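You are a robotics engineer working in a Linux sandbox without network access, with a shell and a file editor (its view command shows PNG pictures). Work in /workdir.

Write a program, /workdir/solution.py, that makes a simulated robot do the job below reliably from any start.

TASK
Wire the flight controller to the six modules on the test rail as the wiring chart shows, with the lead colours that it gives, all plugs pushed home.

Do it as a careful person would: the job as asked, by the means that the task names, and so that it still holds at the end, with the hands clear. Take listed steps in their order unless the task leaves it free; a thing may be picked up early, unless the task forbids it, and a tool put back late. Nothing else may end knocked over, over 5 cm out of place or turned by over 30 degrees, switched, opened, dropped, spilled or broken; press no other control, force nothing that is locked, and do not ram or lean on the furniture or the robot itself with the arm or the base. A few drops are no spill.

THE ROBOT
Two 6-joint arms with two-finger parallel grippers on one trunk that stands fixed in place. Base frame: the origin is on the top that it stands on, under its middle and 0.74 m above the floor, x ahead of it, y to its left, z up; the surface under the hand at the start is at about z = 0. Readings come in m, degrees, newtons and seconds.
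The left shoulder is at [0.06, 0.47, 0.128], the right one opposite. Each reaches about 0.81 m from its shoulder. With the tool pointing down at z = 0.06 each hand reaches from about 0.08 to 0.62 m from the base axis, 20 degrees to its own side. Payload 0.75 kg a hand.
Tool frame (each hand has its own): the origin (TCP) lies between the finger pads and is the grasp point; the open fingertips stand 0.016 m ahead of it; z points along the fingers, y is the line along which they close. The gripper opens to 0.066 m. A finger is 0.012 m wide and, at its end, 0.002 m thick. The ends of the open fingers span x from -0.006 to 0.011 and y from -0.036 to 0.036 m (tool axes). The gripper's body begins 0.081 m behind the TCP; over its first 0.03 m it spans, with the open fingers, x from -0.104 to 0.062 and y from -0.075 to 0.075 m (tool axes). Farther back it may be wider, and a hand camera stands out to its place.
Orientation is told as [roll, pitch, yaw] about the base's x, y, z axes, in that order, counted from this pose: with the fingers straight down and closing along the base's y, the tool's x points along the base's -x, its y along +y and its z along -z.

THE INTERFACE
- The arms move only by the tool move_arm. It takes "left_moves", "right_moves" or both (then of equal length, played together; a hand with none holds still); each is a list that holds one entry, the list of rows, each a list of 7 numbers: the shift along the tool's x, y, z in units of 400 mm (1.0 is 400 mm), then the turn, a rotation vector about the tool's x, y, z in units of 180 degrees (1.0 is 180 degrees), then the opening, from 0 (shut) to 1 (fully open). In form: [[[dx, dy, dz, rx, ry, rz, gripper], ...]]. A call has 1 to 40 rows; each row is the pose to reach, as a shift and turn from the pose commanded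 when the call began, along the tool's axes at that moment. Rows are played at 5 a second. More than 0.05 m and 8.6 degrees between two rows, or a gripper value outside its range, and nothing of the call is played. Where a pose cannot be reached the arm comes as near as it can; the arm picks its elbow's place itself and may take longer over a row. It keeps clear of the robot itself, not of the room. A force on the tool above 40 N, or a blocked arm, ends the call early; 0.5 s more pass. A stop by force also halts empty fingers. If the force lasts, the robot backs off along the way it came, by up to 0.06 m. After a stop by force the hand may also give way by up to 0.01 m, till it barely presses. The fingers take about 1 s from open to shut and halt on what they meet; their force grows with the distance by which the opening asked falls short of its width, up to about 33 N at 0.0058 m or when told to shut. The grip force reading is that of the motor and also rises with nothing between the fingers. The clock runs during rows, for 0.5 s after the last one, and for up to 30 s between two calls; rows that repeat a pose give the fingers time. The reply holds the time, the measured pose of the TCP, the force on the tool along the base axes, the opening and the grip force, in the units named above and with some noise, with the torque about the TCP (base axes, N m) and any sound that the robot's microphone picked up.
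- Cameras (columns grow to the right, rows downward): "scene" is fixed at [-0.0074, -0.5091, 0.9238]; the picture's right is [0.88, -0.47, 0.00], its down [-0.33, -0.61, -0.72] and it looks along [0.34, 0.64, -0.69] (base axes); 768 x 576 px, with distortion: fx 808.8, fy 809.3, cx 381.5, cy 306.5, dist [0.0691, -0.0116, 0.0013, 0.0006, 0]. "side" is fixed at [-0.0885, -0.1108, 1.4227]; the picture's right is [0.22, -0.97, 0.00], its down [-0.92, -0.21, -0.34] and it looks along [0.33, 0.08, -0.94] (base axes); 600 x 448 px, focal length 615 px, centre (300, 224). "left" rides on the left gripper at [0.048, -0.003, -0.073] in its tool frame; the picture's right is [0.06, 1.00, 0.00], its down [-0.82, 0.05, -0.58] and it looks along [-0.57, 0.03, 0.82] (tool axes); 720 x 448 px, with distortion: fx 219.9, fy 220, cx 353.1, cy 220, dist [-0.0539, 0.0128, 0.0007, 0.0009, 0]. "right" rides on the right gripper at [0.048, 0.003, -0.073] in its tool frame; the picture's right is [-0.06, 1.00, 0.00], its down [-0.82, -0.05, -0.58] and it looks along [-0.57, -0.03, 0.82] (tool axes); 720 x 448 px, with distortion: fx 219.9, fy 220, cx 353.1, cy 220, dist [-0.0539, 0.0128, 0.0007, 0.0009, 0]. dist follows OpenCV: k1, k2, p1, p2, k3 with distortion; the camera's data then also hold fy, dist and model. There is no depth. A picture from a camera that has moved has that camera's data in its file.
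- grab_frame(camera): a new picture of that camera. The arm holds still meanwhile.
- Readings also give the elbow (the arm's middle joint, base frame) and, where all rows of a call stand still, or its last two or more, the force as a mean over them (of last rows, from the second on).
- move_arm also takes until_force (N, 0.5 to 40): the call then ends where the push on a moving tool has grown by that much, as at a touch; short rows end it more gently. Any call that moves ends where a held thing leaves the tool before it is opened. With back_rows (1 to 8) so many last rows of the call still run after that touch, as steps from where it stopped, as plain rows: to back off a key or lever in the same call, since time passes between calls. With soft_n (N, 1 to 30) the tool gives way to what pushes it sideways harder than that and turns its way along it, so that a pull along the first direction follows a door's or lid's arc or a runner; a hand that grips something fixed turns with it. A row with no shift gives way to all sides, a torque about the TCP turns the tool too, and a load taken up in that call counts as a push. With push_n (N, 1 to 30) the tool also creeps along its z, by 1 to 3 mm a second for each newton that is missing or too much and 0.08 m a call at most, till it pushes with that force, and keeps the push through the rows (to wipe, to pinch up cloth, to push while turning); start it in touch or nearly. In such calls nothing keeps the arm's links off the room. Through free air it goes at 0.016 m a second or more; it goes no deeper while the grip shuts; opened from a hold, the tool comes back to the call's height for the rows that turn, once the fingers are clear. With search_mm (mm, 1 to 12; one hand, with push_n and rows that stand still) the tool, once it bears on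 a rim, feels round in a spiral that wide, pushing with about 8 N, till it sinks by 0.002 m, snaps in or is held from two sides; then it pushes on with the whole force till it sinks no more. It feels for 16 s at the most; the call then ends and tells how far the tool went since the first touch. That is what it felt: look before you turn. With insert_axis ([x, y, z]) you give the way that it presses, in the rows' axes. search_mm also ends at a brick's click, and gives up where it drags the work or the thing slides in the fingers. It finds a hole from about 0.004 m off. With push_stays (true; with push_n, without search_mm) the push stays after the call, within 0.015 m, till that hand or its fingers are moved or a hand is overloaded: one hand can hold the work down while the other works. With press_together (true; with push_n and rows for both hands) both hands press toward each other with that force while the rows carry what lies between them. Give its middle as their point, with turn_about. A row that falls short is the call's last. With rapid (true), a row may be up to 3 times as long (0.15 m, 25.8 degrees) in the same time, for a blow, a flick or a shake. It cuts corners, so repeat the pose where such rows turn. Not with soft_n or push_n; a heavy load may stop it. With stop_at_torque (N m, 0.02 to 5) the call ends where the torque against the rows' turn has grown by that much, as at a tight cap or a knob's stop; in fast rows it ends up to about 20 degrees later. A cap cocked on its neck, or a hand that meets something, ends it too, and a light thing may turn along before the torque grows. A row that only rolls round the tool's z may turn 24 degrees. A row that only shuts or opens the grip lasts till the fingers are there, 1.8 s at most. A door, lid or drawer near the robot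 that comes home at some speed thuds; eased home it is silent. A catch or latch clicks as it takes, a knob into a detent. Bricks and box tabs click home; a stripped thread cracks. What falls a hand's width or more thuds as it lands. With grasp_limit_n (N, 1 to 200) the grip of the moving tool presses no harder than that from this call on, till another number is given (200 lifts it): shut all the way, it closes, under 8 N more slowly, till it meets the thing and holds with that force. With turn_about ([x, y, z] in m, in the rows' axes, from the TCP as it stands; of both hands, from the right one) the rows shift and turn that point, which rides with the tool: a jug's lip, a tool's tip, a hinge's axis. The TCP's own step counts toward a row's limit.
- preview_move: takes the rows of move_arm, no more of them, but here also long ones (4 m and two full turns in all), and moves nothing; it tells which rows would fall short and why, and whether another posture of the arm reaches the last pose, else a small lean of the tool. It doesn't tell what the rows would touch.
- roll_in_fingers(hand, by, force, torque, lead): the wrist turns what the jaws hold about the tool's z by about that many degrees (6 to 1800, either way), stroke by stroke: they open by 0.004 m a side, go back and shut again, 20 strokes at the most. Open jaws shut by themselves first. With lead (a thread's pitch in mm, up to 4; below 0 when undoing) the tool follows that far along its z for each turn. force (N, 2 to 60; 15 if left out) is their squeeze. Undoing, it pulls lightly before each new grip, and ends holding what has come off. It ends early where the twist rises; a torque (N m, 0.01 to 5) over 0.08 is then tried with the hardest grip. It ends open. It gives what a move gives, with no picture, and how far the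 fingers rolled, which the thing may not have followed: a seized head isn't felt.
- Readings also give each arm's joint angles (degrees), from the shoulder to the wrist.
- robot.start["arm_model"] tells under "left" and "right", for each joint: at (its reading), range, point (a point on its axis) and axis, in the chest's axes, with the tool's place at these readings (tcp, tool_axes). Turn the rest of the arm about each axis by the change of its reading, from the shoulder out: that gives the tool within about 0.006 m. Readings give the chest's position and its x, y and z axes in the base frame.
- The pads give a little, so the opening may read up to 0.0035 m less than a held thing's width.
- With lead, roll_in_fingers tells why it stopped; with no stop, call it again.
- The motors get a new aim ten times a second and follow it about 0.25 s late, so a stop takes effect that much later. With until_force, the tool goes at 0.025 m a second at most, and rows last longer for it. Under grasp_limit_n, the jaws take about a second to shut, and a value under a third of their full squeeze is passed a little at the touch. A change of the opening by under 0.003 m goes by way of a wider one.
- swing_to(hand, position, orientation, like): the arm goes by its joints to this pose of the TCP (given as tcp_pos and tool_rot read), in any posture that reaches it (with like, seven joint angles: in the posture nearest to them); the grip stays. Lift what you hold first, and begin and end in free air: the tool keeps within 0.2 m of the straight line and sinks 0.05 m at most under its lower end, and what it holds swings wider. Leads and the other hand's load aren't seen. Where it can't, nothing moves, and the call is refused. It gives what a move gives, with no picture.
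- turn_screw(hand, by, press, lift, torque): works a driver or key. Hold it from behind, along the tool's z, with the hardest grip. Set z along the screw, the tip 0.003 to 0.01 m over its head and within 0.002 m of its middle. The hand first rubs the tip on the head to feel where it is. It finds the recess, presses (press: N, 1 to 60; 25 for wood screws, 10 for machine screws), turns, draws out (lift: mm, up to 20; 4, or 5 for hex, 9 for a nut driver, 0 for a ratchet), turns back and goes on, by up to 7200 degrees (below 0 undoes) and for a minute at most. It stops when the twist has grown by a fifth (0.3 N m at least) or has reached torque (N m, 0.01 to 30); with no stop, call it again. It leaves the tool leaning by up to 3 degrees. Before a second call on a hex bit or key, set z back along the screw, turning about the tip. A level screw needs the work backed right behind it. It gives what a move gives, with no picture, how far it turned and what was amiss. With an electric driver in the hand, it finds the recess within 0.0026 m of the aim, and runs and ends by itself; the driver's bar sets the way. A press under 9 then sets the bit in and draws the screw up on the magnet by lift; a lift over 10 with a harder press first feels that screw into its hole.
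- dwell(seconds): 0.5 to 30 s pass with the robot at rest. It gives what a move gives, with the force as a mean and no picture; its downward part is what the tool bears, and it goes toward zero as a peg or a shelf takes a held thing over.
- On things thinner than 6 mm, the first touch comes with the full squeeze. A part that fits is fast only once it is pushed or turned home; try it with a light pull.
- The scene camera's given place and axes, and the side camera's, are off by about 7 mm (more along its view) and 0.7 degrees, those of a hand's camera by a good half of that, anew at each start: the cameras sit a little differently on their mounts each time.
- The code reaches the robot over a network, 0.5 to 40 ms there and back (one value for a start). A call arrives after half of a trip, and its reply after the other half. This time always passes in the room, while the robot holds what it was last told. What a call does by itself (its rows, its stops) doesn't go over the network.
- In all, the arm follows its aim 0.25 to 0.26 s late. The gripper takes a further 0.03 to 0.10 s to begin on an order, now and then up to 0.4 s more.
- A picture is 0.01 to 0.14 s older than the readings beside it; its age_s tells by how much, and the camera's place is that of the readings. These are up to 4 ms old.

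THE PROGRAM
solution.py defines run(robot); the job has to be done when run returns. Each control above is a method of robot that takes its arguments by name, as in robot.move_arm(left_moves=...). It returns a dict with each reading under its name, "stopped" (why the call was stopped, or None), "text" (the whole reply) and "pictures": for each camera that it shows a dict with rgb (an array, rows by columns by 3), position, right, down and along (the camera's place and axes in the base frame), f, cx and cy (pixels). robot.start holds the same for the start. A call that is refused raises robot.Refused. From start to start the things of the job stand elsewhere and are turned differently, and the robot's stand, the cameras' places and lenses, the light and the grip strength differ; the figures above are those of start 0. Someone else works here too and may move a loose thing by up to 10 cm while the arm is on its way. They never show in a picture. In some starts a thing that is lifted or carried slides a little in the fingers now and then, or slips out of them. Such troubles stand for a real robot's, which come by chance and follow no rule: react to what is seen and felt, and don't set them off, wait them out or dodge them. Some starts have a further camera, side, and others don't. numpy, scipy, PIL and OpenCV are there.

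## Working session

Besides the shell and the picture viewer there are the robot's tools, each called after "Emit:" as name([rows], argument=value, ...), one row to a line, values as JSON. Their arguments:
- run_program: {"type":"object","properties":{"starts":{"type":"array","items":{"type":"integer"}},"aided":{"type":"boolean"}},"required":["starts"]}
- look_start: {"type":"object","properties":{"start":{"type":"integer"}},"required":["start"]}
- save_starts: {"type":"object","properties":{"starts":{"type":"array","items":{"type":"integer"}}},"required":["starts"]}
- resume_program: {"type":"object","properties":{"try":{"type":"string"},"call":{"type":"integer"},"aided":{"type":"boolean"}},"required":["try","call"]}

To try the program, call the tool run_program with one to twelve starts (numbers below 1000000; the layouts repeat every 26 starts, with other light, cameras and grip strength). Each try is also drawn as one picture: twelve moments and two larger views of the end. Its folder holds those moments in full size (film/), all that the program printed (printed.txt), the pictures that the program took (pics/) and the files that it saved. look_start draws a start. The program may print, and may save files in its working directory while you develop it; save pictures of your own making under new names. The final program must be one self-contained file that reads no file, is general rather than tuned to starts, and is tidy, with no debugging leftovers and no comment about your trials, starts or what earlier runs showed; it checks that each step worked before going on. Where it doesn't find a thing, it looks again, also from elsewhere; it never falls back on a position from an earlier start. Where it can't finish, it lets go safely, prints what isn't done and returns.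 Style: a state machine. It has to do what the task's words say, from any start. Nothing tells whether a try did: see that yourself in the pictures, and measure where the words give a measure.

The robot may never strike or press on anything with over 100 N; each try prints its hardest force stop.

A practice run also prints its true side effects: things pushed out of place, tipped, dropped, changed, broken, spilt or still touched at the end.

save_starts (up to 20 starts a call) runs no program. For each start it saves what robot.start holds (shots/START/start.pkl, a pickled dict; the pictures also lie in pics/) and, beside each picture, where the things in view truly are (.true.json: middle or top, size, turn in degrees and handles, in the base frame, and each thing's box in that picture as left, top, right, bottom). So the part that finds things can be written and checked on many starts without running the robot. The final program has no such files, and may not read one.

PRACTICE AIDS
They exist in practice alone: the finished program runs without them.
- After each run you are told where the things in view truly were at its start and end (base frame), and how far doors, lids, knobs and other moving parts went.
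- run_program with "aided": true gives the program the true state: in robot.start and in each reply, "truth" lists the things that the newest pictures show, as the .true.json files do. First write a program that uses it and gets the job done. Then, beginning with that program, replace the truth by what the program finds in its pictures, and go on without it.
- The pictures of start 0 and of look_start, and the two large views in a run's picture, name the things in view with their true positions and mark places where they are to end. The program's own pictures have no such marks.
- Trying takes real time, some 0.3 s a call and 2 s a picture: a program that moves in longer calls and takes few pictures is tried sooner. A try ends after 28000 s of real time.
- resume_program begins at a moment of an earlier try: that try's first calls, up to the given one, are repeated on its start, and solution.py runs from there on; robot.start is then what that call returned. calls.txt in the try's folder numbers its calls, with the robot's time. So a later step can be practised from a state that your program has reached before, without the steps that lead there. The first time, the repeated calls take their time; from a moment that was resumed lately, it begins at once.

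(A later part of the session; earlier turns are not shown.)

Emit:
run_program(starts=[52,27,54,30,32,34,35,71])

```text
start 52: the program ran to its end; ended at 2122 s after 1543 calls; force stops 1, the hardest at 42 N; side effects: none; picture: runs/020_start52/film.png
truly, at the start (base frame, m): blue signal lead middle [0.308, 0.17, 0.005]; blue signal plug middle [0.389, 0.229, 0.005], turned -71.0 degrees; blue signal plug middle [0.399, 0.214, 0.005], turned -52.0 degrees; yellow signal lead middle [0.479, -0.048, 0.023]; yellow signal plug middle [0.564, -0.054, 0.005], turned -130.0 degrees; yellow signal plug middle [0.562, -0.094, 0.006], turned -132.0 degrees; green signal lead middle [0.342, 0.481, 0.002]; green signal plug middle [0.439, 0.444, 0.005], turned -123.0 degrees; green signal plug middle [0.415, 0.407, 0.005], turned -123.0 degrees; white signal lead middle [0.222, 0.163, 0.003]; white signal plug middle [0.31, 0.024, 0.005], turned -155.0 degrees; white signal plug middle [0.07, 0.225, 0.005], turned 67.0 degrees; orange signal lead middle [0.337, 0.281, 0.002]; orange signal plug middle [0.431, 0.303, 0.005], turned -76.0 degrees; orange signal plug middle [0.442, 0.26, 0.005], turned -76.0 degrees; red signal lead middle [0.337, 0.14, 0.003]
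truly, at the end (base frame, m): blue signal lead middle [0.402, 0.294, 0.011]; blue signal plug middle [0.462, 0.148, 0.022], turned 90.0 degrees; blue signal plug middle [0.462, 0.437, 0.022], turned 90.0 degrees; yellow signal lead middle [0.378, 0.291, 0.025]; yellow signal plug middle [0.462, 0.382, 0.022], turned -90.0 degrees; yellow signal plug middle [0.462, 0.235, 0.022], turned -90.0 degrees; green signal lead middle [0.37, 0.24, 0.011]; green signal plug middle [0.462, 0.327, 0.022], turned -90.0 degrees; green signal plug middle [0.462, 0.177, 0.022], turned -90.0 degrees; white signal lead middle [0.141, 0.187, 0.004]; white signal plug middle [0.24, 0.222, 0.005], turned 125.0 degrees; white signal plug middle [0.207, 0.267, 0.005], turned 121.0 degrees; orange signal lead middle [0.367, 0.074, 0.011]; orange signal plug middle [0.462, 0.119, 0.022], turned -90.0 degrees; orange signal plug middle [0.462, 0.002, 0.022], turned -90.0 degrees; red signal lead middle [0.072, 0.104, 0.017]
red lead: the fingers didn't get its cable alone
blue lead: the fingers didn't get its cable alone
blue lead: the fingers didn't get its cable alone
blue lead: the fingers didn't get its cable alone
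blue lead: the fingers didn't get its cable alone
blue lead: the fingers didn't get its cable alone
blue lead: the fingers didn't get its cable alone
blue lead: the fingers didn't get its cable alone
blue lead: the fingers didn't get its cable alone
blue lead: the fingers didn't get its cable alone
white lead: the fingers didn't get its cable alone
white lead: the fingers didn't get its cable alone
white lead: the fingers didn't get its cable alone
white lead: the fingers didn't get its cable alone
white lead: the fingers didn't get its cable alone
green lead: the fingers didn't get its cable alone
green lead: the fingers didn't get its cable alone
white lead: the fingers didn't get its cable alone
white lead: the fingers didn't get its cable alone
white lead: the fingers didn't get its cable alone
white lead: the fingers didn't get its cable alone
white lead: the fingers didn't get its cable alone
blue lead: its plug isn't where it was
green lead: its cable isn't where it was
green lead: its cable isn't where it was
green lead: the fingers didn't get its cable alone
red lead: the fingers didn't get its cable alone
red lead: the fingers didn't get its cable alone
red lead: the fingers didn't get its cable alone
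red lead: its cable isn't where it was
red lead: the fingers didn't get its cable alone
red lead: the fingers didn't get its cable alone
yellow lead: the fingers didn't get its cable alone
yellow lead: the fingers didn't get its cable alone
yellow lead: its cable isn't where it was
yellow lead: the fingers didn't get its cable alone
red lead: the fingers didn't get its cable alone
red lead: the fingers didn't get its cable alone
red lead: the fingers didn't get its cable alone
Not wired: the white, red, blue lead(s).

start 27: the program ran to its end; ended at 2332 s after 1715 calls; force stops 0; side effects: none; picture: runs/020_start27/film.png
truly, at the start (base frame, m): blue signal lead middle [0.277, 0.226, 0.002]; blue signal plug middle [0.376, 0.254, 0.005], turned -86.0 degrees; blue signal plug middle [0.379, 0.211, 0.005], turned -86.0 degrees; yellow signal lead middle [0.319, -0.086, 0.002]; yellow signal plug middle [0.407, -0.031, 0.005], turned -70.0 degrees; yellow signal plug middle [0.422, -0.072, 0.005], turned -70.0 degrees; green signal lead middle [0.253, 0.37, 0.003]; green signal plug middle [0.333, 0.437, 0.005], turned -65.0 degrees; green signal plug middle [0.352, 0.399, 0.005], turned -64.0 degrees; white signal lead middle [0.346, 0.111, 0.003]; white signal plug middle [0.443, 0.073, 0.005], turned -124.0 degrees; white signal plug middle [0.419, 0.037, 0.005], turned -124.0 degrees; orange signal lead middle [0.313, 0.365, 0.002]; orange signal plug middle [0.418, 0.378, 0.005], turned -95.0 degrees; orange signal plug middle [0.41, 0.334, 0.005], turned -94.0 degrees; red signal lead middle [0.316, 0.161, 0.003]
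truly, at the end (base frame, m): blue signal lead middle [0.043, 0.301, 0.003]; blue signal plug middle [0.137, 0.277, 0.005], turned 118.0 degrees; blue signal plug middle [0.137, 0.374, 0.005], turned 101.0 degrees; yellow signal lead middle [0.125, 0.204, 0.003]; yellow signal plug middle [0.176, 0.272, 0.005], turned -65.0 degrees; yellow signal plug middle [0.25, 0.226, 0.005], turned -79.0 degrees; green signal lead middle [0.251, 0.374, 0.002]; green signal plug middle [0.333, 0.436, 0.005], turned -65.0 degrees; green signal plug middle [0.352, 0.399, 0.005], turned -63.0 degrees; white signal lead middle [0.377, 0.156, 0.01]; white signal plug middle [0.462, 0.264, 0.022], turned -90.0 degrees; white signal plug middle [0.462, 0.057, 0.022], turned -90.0 degrees; orange signal lead middle [0.365, 0.058, 0.012]; orange signal plug middle [0.462, 0.119, 0.022], turned -90.0 degrees; orange signal plug middle [0.462, 0.002, 0.021], turned -90.0 degrees; red signal lead middle [0.39, 0.071, 0.012]
e
white lead: the fingers didn't get its cable alone
white lead: the fingers didn't get its cable alone
white lead: the fingers didn't get its cable alone
white lead: the fingers didn't get its cable alone
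blue lead: the fingers didn't get its cable alone
blue lead: the fingers didn't get its cable alone
blue lead: the fingers didn't get its cable alone
blue lead: the fingers didn't get its cable alone
blue lead: the fingers didn't get its cable alone
blue lead: the fingers didn't get its cable alone
blue lead: the fingers didn't get its cable alone
blue lead: the fingers didn't get its cable alone
blue lead: the fingers didn't get its cable alone
blue lead: the fingers didn't get its cable alone
blue lead: the fingers didn't get its cable alone
blue lead: the fingers didn't get its cable alone
blue lead: the fingers didn't get its cable alone
blue lead: the fingers didn't get its cable alone
blue lead: the fingers didn't get its cable alone
blue lead: the fingers didn't get its cable alone
blue lead: the fingers didn't get its cable alone
blue lead: the fingers didn't get its cable alone
blue lead: the fingers didn't get its cable alone
yellow lead: the fingers didn't get its cable alone
yellow lead: the fingers didn't get its cable alone
yellow lead: the fingers didn't get its cable alone
yellow lead: the fingers didn't get its cable alone
yellow lead: the fingers didn't get its cable alone
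yellow lead: the fingers didn't get its cable alone
yellow lead: the fingers didn't get its cable alone
yellow lead: the fingers didn't get its cable alone
yellow lead: the fingers didn't get its cable alone
yellow lead: the fingers didn't get its cable alone
yellow lead: the fingers didn't get its cable alone
yellow lead: the fingers didn't get its cable alone
yellow lead: the fingers didn't get its cable alone
yellow lead: the fingers didn't get its cable alone
yellow lead: the fingers didn't get its cable alone
yellow lead: the fingers didn't get its cable alone
yellow lead: the fingers didn't get its cable alone
yellow lead: the fingers didn't get its cable alone
yellow lead: the fingers didn't get its cable alone
yellow lead: the fingers didn't get its cable alone
orange lead: the fingers didn't get its cable alone
orange lead: the fingers didn't get its cable alone
orange lead: the fingers didn't get its cable alone
orange lead: the fingers didn't get its cable alone
orange lead: the fingers didn't get its cable alone
Not wired: the yellow, green, blue lead(s).

start 54: the program ran to its end; ended at 2262 s after 1621 calls; force stops 0; side effects: none; picture: runs/020_start54/film.png
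truly, at the start (base frame, m): blue signal lead middle [0.274, 0.251, 0.002]; blue signal plug middle [0.377, 0.24, 0.005], turned -108.0 degrees; blue signal plug middle [0.363, 0.198, 0.005], turned -109.0 degrees; yellow signal lead middle [0.323, -0.09, 0.002]; yellow signal plug middle [0.423, -0.062, 0.005], turned -87.0 degrees; yellow signal plug middle [0.425, -0.105, 0.005], turned -87.0 degrees; green signal lead middle [0.34, 0.504, 0.002]; green signal plug middle [0.441, 0.483, 0.005], turned -114.0 degrees; green signal plug middle [0.424, 0.443, 0.005], turned -114.0 degrees; white signal lead middle [0.208, 0.177, 0.002]; white signal plug middle [0.311, 0.192, 0.005], turned -94.0 degrees; white signal plug middle [0.308, 0.148, 0.005], turned -94.0 degrees; orange signal lead middle [0.227, 0.294, 0.003]; orange signal plug middle [0.32, 0.332, 0.005], turned -79.0 degrees; orange signal plug middle [0.332, 0.296, 0.005], turned -82.0 degrees; red signal lead middle [0.336, 0.114, 0.002]
truly, at the end (base frame, m): blue signal lead middle [0.4, 0.294, 0.013]; blue signal plug middle [0.462, 0.437, 0.022], turned -90.0 degrees; blue signal plug middle [0.462, 0.148, 0.022], turned -90.0 degrees; yellow signal lead middle [0.044, 0.158, 0.004]; yellow signal plug middle [0.089, 0.27, 0.005], turned -51.0 degrees; yellow signal plug middle [0.115, 0.191, 0.006], turned -8.0 degrees; green signal lead middle [0.367, 0.257, 0.011]; green signal plug middle [0.462, 0.327, 0.022], turned -90.0 degrees; green signal plug middle [0.462, 0.177, 0.022], turned -90.0 degrees; white signal lead middle [0.375, 0.163, 0.011]; white signal plug middle [0.462, 0.264, 0.022], turned -90.0 degrees; white signal plug middle [0.462, 0.058, 0.023], turned -94.0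 degrees; orange signal lead middle [0.364, 0.062, 0.01]; orange signal plug middle [0.462, 0.119, 0.022], turned -90.0 degrees; orange signal plug middle [0.462, 0.002, 0.022], turned -90.0 degrees; red signal lead middle [0.18, -0.174, 0.005]
orange lead: the fingers didn't get its cable alone
red lead: the fingers didn't get its cable alone
red lead: the fingers didn't get its cable alone
red lead: the fingers didn't get its cable alone
blue lead: the fingers didn't get its cable alone
blue lead: the fingers didn't get its cable alone
blue lead: the fingers didn't get its cable alone
green lead: the fingers didn't get its cable alone
green lead: the fingers didn't get its cable alone
green lead: the fingers didn't get its cable alone
red lead: the fingers didn't get its cable alone
yellow lead: the fingers didn't get its cable alone
yellow lead: the fingers didn't get its cable alone
yellow lead: the fingers didn't get its cable alone
yellow lead: the fingers didn't get its cable alone
yellow lead: the fingers didn't get its cable alone
red lead: the fingers didn't get its cable alone
red lead: the fingers didn't get its cable alone
red lead: the fingers didn't get its cable alone
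yellow lead: the fingers didn't get its cable alone
yellow lead: the fingers didn't get its cable alone
yellow lead: the fingers didn't get its cable alone
yellow lead: the fingers didn't get its cable alone
yellow lead: the fingers didn't get its cable alone
red lead: the fingers didn't get its cable alone
red lead: the fingers didn't get its cable alone
red lead: the fingers didn't get its cable alone
yellow lead: the fingers didn't get its cable alone
yellow lead: the fingers didn't get its cable alone
yellow lead: the fingers didn't get its cable alone
yellow lead: the fingers didn't get its cable alone
yellow lead: the fingers didn't get its cable alone
yellow lead: the fingers didn't get its cable alone
yellow lead: the fingers didn't get its cable alone
yellow lead: the fingers didn't get its cable alone
yellow lead: the fingers didn't get its cable alone
yellow lead: the fingers didn't get its cable alone
yellow lead: the fingers didn't get its cable alone
yellow lead: the fingers didn't get its cable alone
yellow lead: the fingers didn't get its cable alone
red lead: the fingers didn't get its cable alone
red lead: the fingers didn't get its cable alone
red lead: the fingers didn't get its cable alone
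Not wired: the yellow, red lead(s).

start 30: the program ran to its end; ended at 1930 s after 1449 calls; force stops 0; side effects: none; picture: runs/020_start30/film.png
truly, at the start (base frame, m): blue signal lead middle [0.274, 0.227, 0.003]; blue signal plug middle [0.364, 0.278, 0.005], turned -72.0 degrees; blue signal plug middle [0.378, 0.236, 0.005], turned -72.0 degrees; yellow signal lead middle [0.282, -0.062, 0.002]; yellow signal plug middle [0.362, 0.003, 0.005], turned -64.0 degrees; yellow signal plug middle [0.382, -0.034, 0.005], turned -62.0 degrees; green signal lead middle [0.311, 0.429, 0.002]; green signal plug middle [0.415, 0.439, 0.005], turned -97.0 degrees; green signal plug middle [0.409, 0.395, 0.005], turned -97.0 degrees; white signal lead middle [0.338, 0.035, 0.002]; white signal plug middle [0.436, 0.07, 0.005], turned -82.0 degrees; white signal plug middle [0.442, 0.027, 0.005], turned -82.0 degrees; orange signal lead middle [0.341, 0.335, 0.002]; orange signal plug middle [0.445, 0.328, 0.005], turned -106.0 degrees; orange signal plug middle [0.432, 0.285, 0.005], turned -106.0 degrees; red signal lead middle [0.331, 0.202, 0.002]
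truly, at the end (base frame, m): blue signal lead middle [0.402, 0.295, 0.011]; blue signal plug middle [0.462, 0.148, 0.022], turned 90.0 degrees; blue signal plug middle [0.462, 0.437, 0.022], turned 90.0 degrees; yellow signal lead middle [0.367, 0.314, 0.01]; yellow signal plug middle [0.462, 0.382, 0.022], turned -90.0 degrees; yellow signal plug middle [0.462, 0.235, 0.022], turned -90.0 degrees; green signal lead middle [0.063, 0.309, 0.006]; green signal plug middle [0.184, 0.299, 0.007], turned -108.0 degrees; green signal plug middle [0.096, 0.204, 0.005], turned -129.0 degrees; white signal lead middle [0.374, 0.161, 0.01]; white signal plug middle [0.462, 0.264, 0.022], turned -90.0 degrees; white signal plug middle [0.46, 0.057, 0.02], turned -91.0 degrees; orange signal lead middle [0.162, 0.139, 0.002]; orange signal plug middle [0.272, 0.151, 0.005], turned -105.0 degrees; orange signal plug middle [0.25, 0.094, 0.005], turned -94.0 degrees; red signal lead middle [0.256, 0.005, 0.003]
green lead: the fingers didn't get its cable alone
green lead: the fingers didn't get its cable alone
blue lead: the fingers didn't get its cable alone
green lead: the fingers didn't get its cable alone
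green lead: the fingers didn't get its cable alone
red lead: the fingers didn't get its cable alone
blue lead: the fingers didn't get its cable alone
blue lead: the fingers didn't get its cable alone
blue lead: the fingers didn't get its cable alone
blue lead: the fingers didn't get its cable alone
blue lead: the fingers didn't get its cable alone
blue lead: the fingers didn't get its cable alone
yellow lead: the fingers didn't get its cable alone
yellow lead: the fingers didn't get its cable alone
yellow lead: the fingers didn't get its cable alone
red lead: the fingers didn't get its cable alone
red lead: the fingers didn't get its cable alone
red lead: the fingers didn't get its cable alone
red lead: the fingers didn't get its cable alone
red lead: the fingers didn't get its cable alone
red lead: the fingers didn't get its cable alone
red lead: the fingers didn't get its cable alone
red lead: the fingers didn't get its cable alone
red lead: the fingers didn't get its cable alone
green lead: the fingers didn't get its cable alone
green lead: the fingers didn't get its cable alone
green lead: the fingers didn't get its cable alone
green lead: the fingers didn't get its cable alone
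green lead: the fingers didn't get its cable alone
green lead: the fingers didn't get its cable alone
orange lead: the fingers didn't get its cable alone
orange lead: the fingers didn't get its cable alone
orange lead: the fingers didn't get its cable alone
orange lead: the fingers didn't get its cable alone
orange lead: the fingers didn't get its cable alone
orange lead: the fingers didn't get its cable alone
orange lead: the fingers didn't get its cable alone
orange lead: the fingers didn't get its cable alone
orange lead: the fingers didn't get its cable alone
orange lead: the fingers didn't get its cable alone
red lead: the fingers didn't get its cable alone
red lead: the fingers didn't get its cable alone
red lead: the fingers didn't get its cable alone
red lead: the fingers didn't get its cable alone
red lead: the fingers didn't get its cable alone
red lead: the fingers didn't get its cable alone
Not wired: the white, orange, red, green lead(s).

start 32: the program ran to its end; ended at 2017 s after 1489 calls; force stops 0; side effects: none; picture: runs/020_start32/film.png
truly, at the start (base frame, m): blue signal lead middle [0.322, 0.267, 0.002]; blue signal plug middle [0.426, 0.264, 0.005], turned -104.0 degrees; blue signal plug middle [0.415, 0.221, 0.005], turned -104.0 degrees; yellow signal lead middle [0.34, -0.063, 0.002]; yellow signal plug middle [0.438, -0.031, 0.005], turned -84.0 degrees; yellow signal plug middle [0.443, -0.075, 0.005], turned -84.0 degrees; green signal lead middle [0.258, 0.356, 0.003]; green signal plug middle [0.333, 0.427, 0.005], turned -59.0 degrees; green signal plug middle [0.356, 0.389, 0.005], turned -59.0 degrees; white signal lead middle [0.285, 0.099, 0.004]; white signal plug middle [0.386, 0.069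, 0.005], turned -120.0 degrees; white signal plug middle [0.361, 0.029, 0.005], turned -117.0 degrees; orange signal lead middle [0.329, 0.335, 0.002]; orange signal plug middle [0.433, 0.345, 0.005], turned -97.0 degrees; orange signal plug middle [0.427, 0.301, 0.005], turned -97.0 degrees; red signal lead middle [0.3, 0.105, 0.003]
truly, at the end (base frame, m): blue signal lead middle [0.401, 0.292, 0.011]; blue signal plug middle [0.462, 0.437, 0.022], turned -90.0 degrees; blue signal plug middle [0.462, 0.148, 0.022], turned -90.0 degrees; yellow signal lead middle [0.367, 0.314, 0.012]; yellow signal plug middle [0.462, 0.382, 0.022], turned -90.0 degrees; yellow signal plug middle [0.462, 0.235, 0.022], turned -90.0 degrees; green signal lead middle [0.367, 0.251, 0.01]; green signal plug middle [0.462, 0.327, 0.022], turned -90.0 degrees; green signal plug middle [0.462, 0.177, 0.022], turned -90.0 degrees; white signal lead middle [0.287, 0.115, 0.005]; white signal plug middle [0.354, 0.046, 0.006], turned -151.0 degrees; white signal plug middle [0.347, 0.03, 0.005], turned -136.0 degrees; orange signal lead middle [0.133, -0.078, 0.003]; orange signal plug middle [0.203, -0.136, 0.005], turned 105.0 degrees; orange signal plug middle [0.233, 0.034, 0.005], turned 134.0 degrees; red signal lead middle [0.171, 0.099, 0.005]
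cable alone
red lead: the fingers didn't get its cable alone
blue lead: the fingers didn't get its cable alone
red lead: the fingers didn't get its cable alone
red lead: the fingers didn't get its cable alone
red lead: the fingers didn't get its cable alone
red lead: the fingers didn't get its cable alone
red lead: the fingers didn't get its cable alone
white lead: the fingers didn't get its cable alone
white lead: the fingers didn't get its cable alone
white lead: the fingers didn't get its cable alone
white lead: the fingers didn't get its cable alone
white lead: the fingers didn't get its cable alone
white lead: the fingers didn't get its cable alone
white lead: the fingers didn't get its cable alone
white lead: the fingers didn't get its cable alone
white lead: the fingers didn't get its cable alone
white lead: the fingers didn't get its cable alone
green lead: the fingers didn't get its cable alone
orange lead: the fingers didn't get its cable alone
green lead: the fingers didn't get its cable alone
green lead: the fingers didn't get its cable alone
green lead: the fingers didn't get its cable alone
green lead: the fingers didn't get its cable alone
green lead: the fingers didn't get its cable alone
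orange lead: the fingers didn't get its cable alone
orange lead: the fingers didn't get its cable alone
orange lead: the fingers didn't get its cable alone
green lead: the fingers didn't get its cable alone
green lead: the fingers didn't get its cable alone
orange lead: the fingers didn't get its cable alone
green lead: the fingers didn't get its cable alone
orange lead: the fingers didn't get its cable alone
orange lead: the fingers didn't get its cable alone
orange lead: the fingers didn't get its cable alone
yellow lead: the fingers didn't get its cable alone
yellow lead: the fingers didn't get its cable alone
yellow lead: the fingers didn't get its cable alone
yellow lead: the fingers didn't get its cable alone
yellow lead: the fingers didn't get its cable alone
yellow lead: the fingers didn't get its cable alone
yellow lead: the fingers didn't get its cable alone
yellow lead: the fingers didn't get its cable alone
red lead: the fingers didn't get its cable alone
red lead: the fingers didn't get its cable alone
red lead: the fingers didn't get its cable alone
red lead: the fingers didn't get its cable alone
orange lead: the fingers didn't get its cable alone
orange lead: the fingers didn't get its cable alone
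Not wired: the white, orange, red lead(s).

start 34: the program ran to its end; ended at 1698 s after 1300 calls; force stops 0; side effects: none; picture: runs/020_start34/film.png
truly, at the start (base frame, m): blue signal lead middle [0.331, 0.249, 0.002]; blue signal plug middle [0.434, 0.263, 0.005], turned -95.0 degrees; blue signal plug middle [0.43, 0.219, 0.005], turned -95.0 degrees; yellow signal lead middle [0.26, 0.008, 0.002]; yellow signal plug middle [0.363, 0.013, 0.005], turned -100.0 degrees; yellow signal plug middle [0.356, -0.03, 0.005], turned -100.0 degrees; green signal lead middle [0.322, 0.46, 0.002]; green signal plug middle [0.425, 0.45, 0.005], turned -108.0 degrees; green signal plug middle [0.411, 0.409, 0.005], turned -108.0 degrees; white signal lead middle [0.338, 0.038, 0.002]; white signal plug middle [0.424, 0.052, 0.005], turned -66.0 degrees; white signal plug middle [0.442, 0.012, 0.005], turned -66.0 degrees; orange signal lead middle [0.217, 0.267, 0.003]; orange signal plug middle [0.319, 0.285, 0.005], turned -92.0 degrees; orange signal plug middle [0.317, 0.241, 0.005], turned -92.0 degrees; red signal lead middle [0.262, 0.135, 0.002]
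truly, at the end (base frame, m): blue signal lead middle [0.103, 0.27, 0.004]; blue signal plug middle [0.149, 0.186, 0.005], turned 66.0 degrees; blue signal plug middle [0.233, 0.274, 0.005], turned 83.0 degrees; yellow signal lead middle [0.367, 0.31, 0.009]; yellow signal plug middle [0.462, 0.382, 0.022], turned -90.0 degrees; yellow signal plug middle [0.462, 0.235, 0.022], turned -90.0 degrees; green signal lead middle [0.367, 0.245, 0.015]; green signal plug middle [0.462, 0.177, 0.022], turned 90.0 degrees; green signal plug middle [0.461, 0.327, 0.024], turned 90.0 degrees; white signal lead middle [0.38, 0.172, 0.01]; white signal plug middle [0.462, 0.264, 0.022], turned -90.0 degrees; white signal plug middle [0.462, 0.057, 0.022], turned -90.0 degrees; orange signal lead middle [0.364, 0.064, 0.011]; orange signal plug middle [0.462, 0.119, 0.022], turned -90.0 degrees; orange signal plug middle [0.462, 0.003, 0.022], turned -92.0 degrees; red signal lead middle [0.388, 0.078, 0.011]
blue lead: the fingers didn't get its cable alone
blue lead: the fingers didn't get its cable alone
blue lead: the fingers didn't get its cable alone
blue lead: the fingers didn't get its cable alone
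blue lead: the fingers didn't get its cable alone
red lead: the fingers didn't get its cable alone
green lead: the fingers didn't get its cable alone
green lead: the fingers didn't get its cable alone
green lead: the fingers didn't get its cable alone
green lead: the fingers didn't get its cable alone
green lead: the fingers didn't get its cable alone
green lead: the fingers didn't get its cable alone
green lead: the fingers didn't get its cable alone
blue lead: the fingers didn't get its cable alone
blue lead: the fingers didn't get its cable alone
blue lead: the fingers didn't get its cable alone
blue lead: the fingers didn't get its cable alone
blue lead: the fingers didn't get its cable alone
blue lead: the fingers didn't get its cable alone
blue lead: the fingers didn't get its cable alone
blue lead: the fingers didn't get its cable alone
blue lead: the fingers didn't get its cable alone
blue lead: the fingers didn't get its cable alone
blue lead: the fingers didn't get its cable alone
blue lead: the fingers didn't get its cable alone
blue lead: the fingers didn't get its cable alone
blue lead: the fingers didn't get its cable alone
blue lead: the fingers didn't get its cable alone
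blue lead: the fingers didn't get its cable alone
blue lead: the fingers didn't get its cable alone
Not wired: the blue lead(s).

start 35: the program ran to its end; ended at 1511 s after 1098 calls; force stops 0; side effects: none; picture: runs/020_start35/film.png
truly, at the start (base frame, m): blue signal lead middle [0.333, 0.233, 0.002]; blue signal plug middle [0.432, 0.266, 0.005], turned -84.0 degrees; blue signal plug middle [0.436, 0.222, 0.005], turned -84.0 degrees; yellow signal lead middle [0.355, -0.085, 0.002]; yellow signal plug middle [0.431, -0.014, 0.005], turned -59.0 degrees; yellow signal plug middle [0.454, -0.052, 0.005], turned -59.0 degrees; green signal lead middle [0.263, 0.368, 0.002]; green signal plug middle [0.343, 0.434, 0.005], turned -63.0 degrees; green signal plug middle [0.363, 0.395, 0.005], turned -63.0 degrees; white signal lead middle [0.343, 0.082, 0.002]; white signal plug middle [0.446, 0.081, 0.005], turned -103.0 degrees; white signal plug middle [0.436, 0.039, 0.005], turned -103.0 degrees; orange signal lead middle [0.334, 0.416, 0.006]; orange signal plug middle [0.433, 0.399, 0.005], turned -109.0 degrees; orange signal plug middle [0.419, 0.357, 0.005], turned -109.0 degrees; red signal lead middle [0.297, 0.144, 0.002]
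truly, at the end (base frame, m): blue signal lead middle [0.399, 0.292, 0.017]; blue signal plug middle [0.462, 0.437, 0.022], turned -90.0 degrees; blue signal plug middle [0.462, 0.148, 0.023], turned -91.0 degrees; yellow signal lead middle [0.367, 0.308, 0.01]; yellow signal plug middle [0.462, 0.382, 0.022], turned -90.0 degrees; yellow signal plug middle [0.462, 0.235, 0.022], turned -90.0 degrees; green signal lead middle [0.367, 0.254, 0.009]; green signal plug middle [0.462, 0.327, 0.022], turned -90.0 degrees; green signal plug middle [0.462, 0.177, 0.022], turned -90.0 degrees; white signal lead middle [0.376, 0.16, 0.009]; white signal plug middle [0.462, 0.264, 0.022], turned -90.0 degrees; white signal plug middle [0.462, 0.057, 0.022], turned -90.0 degrees; orange signal lead middle [0.372, 0.088, 0.018]; orange signal plug middle [0.462, 0.119, 0.022], turned -90.0 degrees; orange signal plug middle [0.462, 0.002, 0.022], turned -90.0 degrees; red signal lead middle [0.388, 0.075, 0.012]
blue lead: the fingers didn't get its cable alone
red lead: the fingers didn't get its cable alone
blue lead: the fingers didn't get its cable alone
blue lead: the fingers didn't get its cable alone
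blue lead: the fingers didn't get its cable alone
yellow lead: the fingers didn't get its cable alone
yellow lead: its cable isn't where it was
blue lead: the fingers didn't get its cable alone
blue lead: the fingers didn't get its cable alone
blue lead: the fingers didn't get its cable alone
blue lead: the fingers didn't get its cable alone
blue lead: the fingers didn't get its cable alone
blue lead: the fingers didn't get its cable alone
blue lead: the fingers didn't get its cable alone
All six leads are wired.

start 71: the program ran to its end; ended at 2161 s after 1661 calls; force stops 0; side effects: none; picture: runs/020_start71/film.png
truly, at the start (base frame, m): blue signal lead middle [0.287, 0.246, 0.002]; blue signal plug middle [0.39, 0.255, 0.005], turned -97.0 degrees; blue signal plug middle [0.384, 0.211, 0.005], turned -97.0 degrees; yellow signal lead middle [0.268, 0.025, 0.004]; yellow signal plug middle [0.371, -0.002, 0.005], turned -119.0 degrees; yellow signal plug middle [0.347, -0.039, 0.005], turned -117.0 degrees; green signal lead middle [0.265, 0.411, 0.002]; green signal plug middle [0.354, 0.462, 0.005], turned -68.0 degrees; green signal plug middle [0.361, 0.442, 0.005], turned -66.0 degrees; white signal lead middle [0.336, -0.001, 0.002]; white signal plug middle [0.437, 0.023, 0.005], turned -89.0 degrees; white signal plug middle [0.437, -0.021, 0.005], turned -89.0 degrees; orange signal lead middle [0.343, 0.365, 0.002]; orange signal plug middle [0.444, 0.387, 0.005], turned -91.0 degrees; orange signal plug middle [0.445, 0.343, 0.005], turned -91.0 degrees; red signal lead middle [0.266, 0.076, 0.003]
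truly, at the end (base frame, m): blue signal lead middle [0.401, 0.292, 0.011]; blue signal plug middle [0.462, 0.437, 0.022], turned -90.0 degrees; blue signal plug middle [0.462, 0.148, 0.022], turned -90.0 degrees; yellow signal lead middle [0.367, 0.306, 0.011]; yellow signal plug middle [0.462, 0.382, 0.022], turned -90.0 degrees; yellow signal plug middle [0.462, 0.235, 0.022], turned -90.0 degrees; green signal lead middle [0.265, 0.411, 0.002]; green signal plug middle [0.354, 0.462, 0.005], turned -68.0 degrees; green signal plug middle [0.361, 0.442, 0.005], turned -62.0 degrees; white signal lead middle [0.194, 0.131, 0.006]; white signal plug middle [0.342, 0.056, 0.005], turned 68.0 degrees; white signal plug middle [0.167, 0.274, 0.006], turned 149.0 degrees; orange signal lead middle [0.062, 0.194, 0.003]; orange signal plug middle [0.191, 0.152, 0.006], turned 81.0 degrees; orange signal plug middle [0.119, 0.262, 0.005], turned 92.0 degrees; red signal lead middle [0.176, -0.038, 0.002]
green lead: the fingers didn't get its cable alone
green lead: the fingers didn't get its cable alone
green lead: the fingers didn't get its cable alone
green lead: the fingers didn't get its cable alone
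yellow lead: the fingers didn't get its cable alone
yellow lead: the fingers didn't get its cable alone
yellow lead: the fingers didn't get its cable alone
yellow lead: the fingers didn't get its cable alone
yellow lead: the fingers didn't get its cable alone
yellow lead: the fingers didn't get its cable alone
yellow lead: the fingers didn't get its cable alone
red lead: the fingers didn't get its cable alone
red lead: the fingers didn't get its cable alone
red lead: the fingers didn't get its cable alone
red lead: the fingers didn't get its cable alone
red lead: the fingers didn't get its cable alone
red lead: the fingers didn't get its cable alone
red lead: the fingers didn't get its cable alone
white lead: the fingers didn't get its cable alone
white lead: the fingers didn't get its cable alone
white lead: its cable slipped or caught while it was lifted
white lead: the fingers didn't get its cable alone
white lead: the fingers didn't get its cable alone
white lead: the fingers didn't get its cable alone
white lead: the fingers didn't get its cable alone
white lead: the fingers didn't get its cable alone
white lead: the fingers didn't get its cable alone
white lead: the fingers didn't get its cable alone
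white lead: the fingers didn't get its cable alone
white lead: the fingers didn't get its cable alone
white lead: the fingers didn't get its cable alone
white lead: the fingers didn't get its cable alone
white lead: the fingers didn't get its cable alone
white lead: the fingers didn't get its cable alone
white lead: the fingers didn't get its cable alone
white lead: the fingers didn't get its cable alone
white lead: the fingers didn't get its cable alone
white lead: the fingers didn't get its cable alone
white lead: the fingers didn't get its cable alone
white lead: the fingers didn't get its cable alone
white lead: the fingers didn't get its cable alone
white lead: the fingers didn't get its cable alone
white lead: the fingers didn't get its cable alone
white lead: the fingers didn't get its cable alone
white lead: the fingers didn't get its cable alone
white lead: the fingers didn't get its cable alone
white lead: the fingers didn't get its cable alone
white lead: the fingers didn't get its cable alone
Not wired: the white, orange, red, green lead(s).
```

```bash
cd /workdir && ls && ls runs | tail -20 && wc -l src/* && cat tl.py && cat off.py
```

```text
ba.py
build.py
dev.py
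geo.py
kin.py
lib0.py
mont.py
off.py
pics
runs
sfm.py
shots
sol.py
solution.py
src
start0
sv.py
t1.py
t2.py
t3.py
t4.py
t5.py
t6.py
t7.py
tl.py
tmp
014_start15
014_start20
015_start11
016_start11
017_start26
017_start28
017_start29
017_start31
017_start33
017_start45
018_start11
019_start11
020_start27
020_start30
020_start32
020_start34
020_start35
020_start52
020_start54
020_start71
   60 src/00_head.py
   65 src/10_geometry.py
   82 src/20_picture.py
  205 src/30_arm.py
   94 src/40_calibrate.py
  119 src/50_rail.py
   49 src/55_colour.py
  179 src/60_plugs.py
  170 src/62_cables.py
   89 src/65_chart.py
   49 src/70_survey.py
   78 src/75_grasps.py
  285 src/77_planner.py
  311 src/80_job.py
 1835 total
"""tl.py RUN ST [from to]: timeline"""
import sys,re,glob
d=glob.glob(f'/workdir/runs/{int(sys.argv[1]):03d}_start{sys.argv[2]}')[0]
lo,hi=(int(sys.argv[3]),int(sys.argv[4])) if len(sys.argv)>3 else (0,1e9)
out=[];call=0;t=0;last=None
for l in open(d+'/log.txt'):
    l=l.rstrip()
    if l.startswith('== '):
        w=l.split(); call=int(w[3]); t=w[5]
        if w[1]=='scan': out.append([call,f'{call}/{t}s'])
        elif out and w[1] in('lay_down','check','finish'): out[-1].append(w[1])
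        state=w[1]; continue
    if not out: continue
    o=out[-1]
    if l.startswith('# step'):
        if o[-1].endswith(')'): o.pop(); o.append('W')
        o.append('('+re.sub(r'\], \[',' ',l[7:]).replace('[[','@').replace(']]','').replace(', ',',')+')')
    elif l.startswith('# SETBACK'): o.append('!!'+l.split(' ',3)[3].replace("the fingers didn't get its",'bad').replace("its ",""))
    elif l.startswith('# in '): o.append('IN' if l.endswith('True') else 'miss'+l[l.index('['):l.index(']')+1].replace('  ',' '))
    elif l.startswith('# held'): 
        if float(l.split()[-1])<0.85: o.append('h'+l.split()[-1])
    elif l.startswith('# over') and float(l.split()[-1])>0.03: o.append(l[2:])
    elif l.startswith('# beside') and int(l.split()[-1])>3: o.append(l[2:])
    elif l.startswith('# aside'): o.append('a'+','.join(l.split()[2:]))
    elif l.startswith('# tip'): o.append('t')
    elif l.startswith('# REFUSED'): o.append('REFUSED')
    elif l.startswith('# FAULT'): o.append('FAULT')
    elif l.startswith('# verify'):
        w=l.split()
        if float(w[-1])<0.7 or abs(float(w[-2]))>1.8: o.append('V'+','.join(w[2:]))
    elif ' mv ' in l:
        op=float(re.search(r'op(-?[\d.]+)',l)[1]); sq=float(re.search(r'sq(-?[\d.]+)',l)[1])
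        if state in('pinch','grasp') and (sq>2 or op<3) and last is not None and last>14: o.append(f'op{op}/{sq:.0f}')
        if state=='hoist' and op<1.7 and last>=1.7: o.append(f'LOST{op}')
        last=op
        if 'pop' in l: o.append('POP')
        if 'left the tool' in l: o.append('SLIP')
        if 'passed its limit' in l or 'blocked' in l: o.append('FORCE')
        if 'thud' in l: o.append('thud')
for o in out:
    if lo<=o[0]<=hi: print(*o[1:])
import os; os.environ['OFFLINE']='1'
from sol import *
import types, glob, sys, re
def fake(st):
    return types.SimpleNamespace(start=pickle.load(open(f'/workdir/shots/{st}/start.pkl','rb')))
def from_log(arm,l):
    arm.reading=pose(l['R'],l['p']); arm.joints=arm.solve(arm.reading,np.radians(l['q'])[arm.used])[0]; arm.opening=l['op']
    return Picture(arm,l['pic'])
_A={}
def load(path):
    """a traced picture, with the calibration that it had"""
    d=pickle.load(open(path,'rb')); import copy
    if d['arm'] not in _A: _A[d['arm']]=Arm(fake(0),d['arm'])
    arm=copy.copy(_A[d['arm']]); arm.errors=d['errors']; arm.frame=d['frame']; arm.white=d['white']; arm.mat=d['mat']
    p=Picture.__new__(Picture); p.__dict__.update(d); p.arm=arm; p.rgb=cv2.imdecode(d['rgb'],1); p.refresh()
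    return p
COL=dict(red=(255,0,0),orange=(255,130,0),yellow=(255,255,0),green=(0,255,0),blue=(0,80,255),purple=(170,0,255),white=(255,255,255),black=(0,255,255))
def classes(p):
    L=shades(p); return np.clip(sum(L[k][...,None]*np.array(COL[k]) for k in L),0,255).astype('u1')
def cal_arm(st):
    log=pickle.load(open(f'runs/005_start{st}/log.pkl','rb')); L=Arm(fake(st),'left'); c=pickle.load(open(f'tmp/cal{st}.pkl','rb')); L.errors,L.frame=c[:2]
    L.survey=[from_log(L,l) for l in log if l['arm']=='left']; learn_colours(L); return L,log
def save(name,rows):
    cv2.imwrite(f'/workdir/tmp/{name}.png',np.vstack([np.hstack(r) for r in rows])[...,::-1])
def draw(p,plug,im,col=(255,255,0),S=1,o=(0,0)):
    for sh in outlines(p,plug):
        if sh.part!='stub': cv2.polylines(im,[np.round(((sh.pixels-o+0.5)*S-0.5)*16).astype('i4')],True,col,1,cv2.LINE_AA,4)
def zoom(p,plug,S=4,w=64,h=64,cl=False,more=(),edges=None):
    c=p.project(plug[:3,3]); o=np.round(c-[w/2,h/2]).astype(int)
    src=classes(p) if cl else (255*(p.rgb/255.)**0.7).astype('u1')
    im=cv2.resize(cv2.getRectSubPix(src,(w,h),(o[0]+(w-1)/2,o[1]+(h-1)/2)),None,fx=S,fy=S,interpolation=cv2.INTER_CUBIC)
    draw(p,plug,im,(255,0,255),S,o)
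    if edges:
        for e,wt in zip(*plug_edges(p,edges,plug,2)[2:]):
            if wt>0.1: cv2.circle(im,tuple(np.round(((e-o+0.5)*S-0.5)*16).astype(int).tolist()),16,(0,int(255*wt),0),-1,cv2.LINE_AA,4)
    for m in more: draw(p,m,im,(0,255,255),S,o)
    return np.ascontiguousarray(im[::-1,::-1])
def show(T): return f"{(T[:3,3]*1000).round(1)} {Rotation.from_matrix(T[:3,:3]).as_euler('xyz',degrees=True).round(1)}"
def crop(p,x0,y0,x1,y1,S=3,g=0.7):
    im=(255*(p.rgb[y0:y1,x0:x1]/255.)**g).astype('u1')
    return np.ascontiguousarray(cv2.resize(im,None,fx=S,fy=S,interpolation=cv2.INTER_CUBIC)[::-1,::-1])
def pks(run): return sorted(glob.glob(f'/workdir/runs/{run:03d}_*/pk/*.pkl'))
def rundir(run,st=None): return glob.glob(f'/workdir/runs/{run:03d}_start{"*" if st is None else st}')[0]
def pk(run,st,n): return load(f'{rundir(run,st)}/pk/{n:04d}.pkl')
def states(run,st):
    return [(l.split()[1],int(l.split()[3]),float(l.split()[5])) for l in open(rundir(run,st)+'/log.txt') if l.startswith('==')]
def pics_after(run,st,call,n):
    fs=[f for f in sorted(glob.glob(rundir(run,st)+'/pk/*.pkl')) if int(f[-8:-4])>call][:n]
    return [load(f) for f in fs]
def top(pics,x0=0.05,x1=-0.25,y0=0.31,y1=-0.31,s=0.0013,z=0.005):
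    pts=grid((x0,y0,z),(0,-s,0),(-s,0,0),int((y0-y1)/s),int((x0-x1)/s)); best=np.zeros(pts.shape[:2]); im=np.zeros(pts.shape,'u1')
    for p in pics:
        d=pts-p.pose[:3,3]; q=(p.sample(p.clear,pts)>0.99)*p.pose[2,3]/np.linalg.norm(d,axis=2)**2
        m=q>best; im[m]=p.sample(p.rgb,pts)[m]; best[m]=q[m]
    return (255*(im/255.)**0.8).astype('u1')
def label(im,t):
    im=np.ascontiguousarray(im); cv2.putText(im,str(t),(3,14),0,0.5,(255,255,0),1); return im
def sheet(name,ims,cols):
    ims=list(ims)
    while len(ims)%cols: ims.append(ims[0]*0)
    save(name,[ims[k:k+cols] for k in range(0,len(ims),cols)])
WIRING=dict(white=(0,9),yellow=(1,7),red=(2,11),green=(3,8),blue=(4,6),orange=(5,10))
def draw_leads(im,leads,x0=0.05,y0=0.33,s=0.0012):
    im=np.ascontiguousarray(im)
    px=lambda p: np.round((np.array([x0,y0])-np.asarray(p)[...,:2])[...,::-1]/s*16).astype('i4')
    for L in leads:
        for q in L.course: cv2.circle(im,px(q).tolist(),12,(0,0,0),-1,cv2.LINE_AA,4)
        for e in L.ends: cv2.polylines(im,[px(apply(e,[(-.01,-.007,0),(.01,-.007,0),(.02,0,0),(.01,.007,0),(-.01,.007,0)]))],True,(255,0,255),1,cv2.LINE_AA,4)
    return im
```

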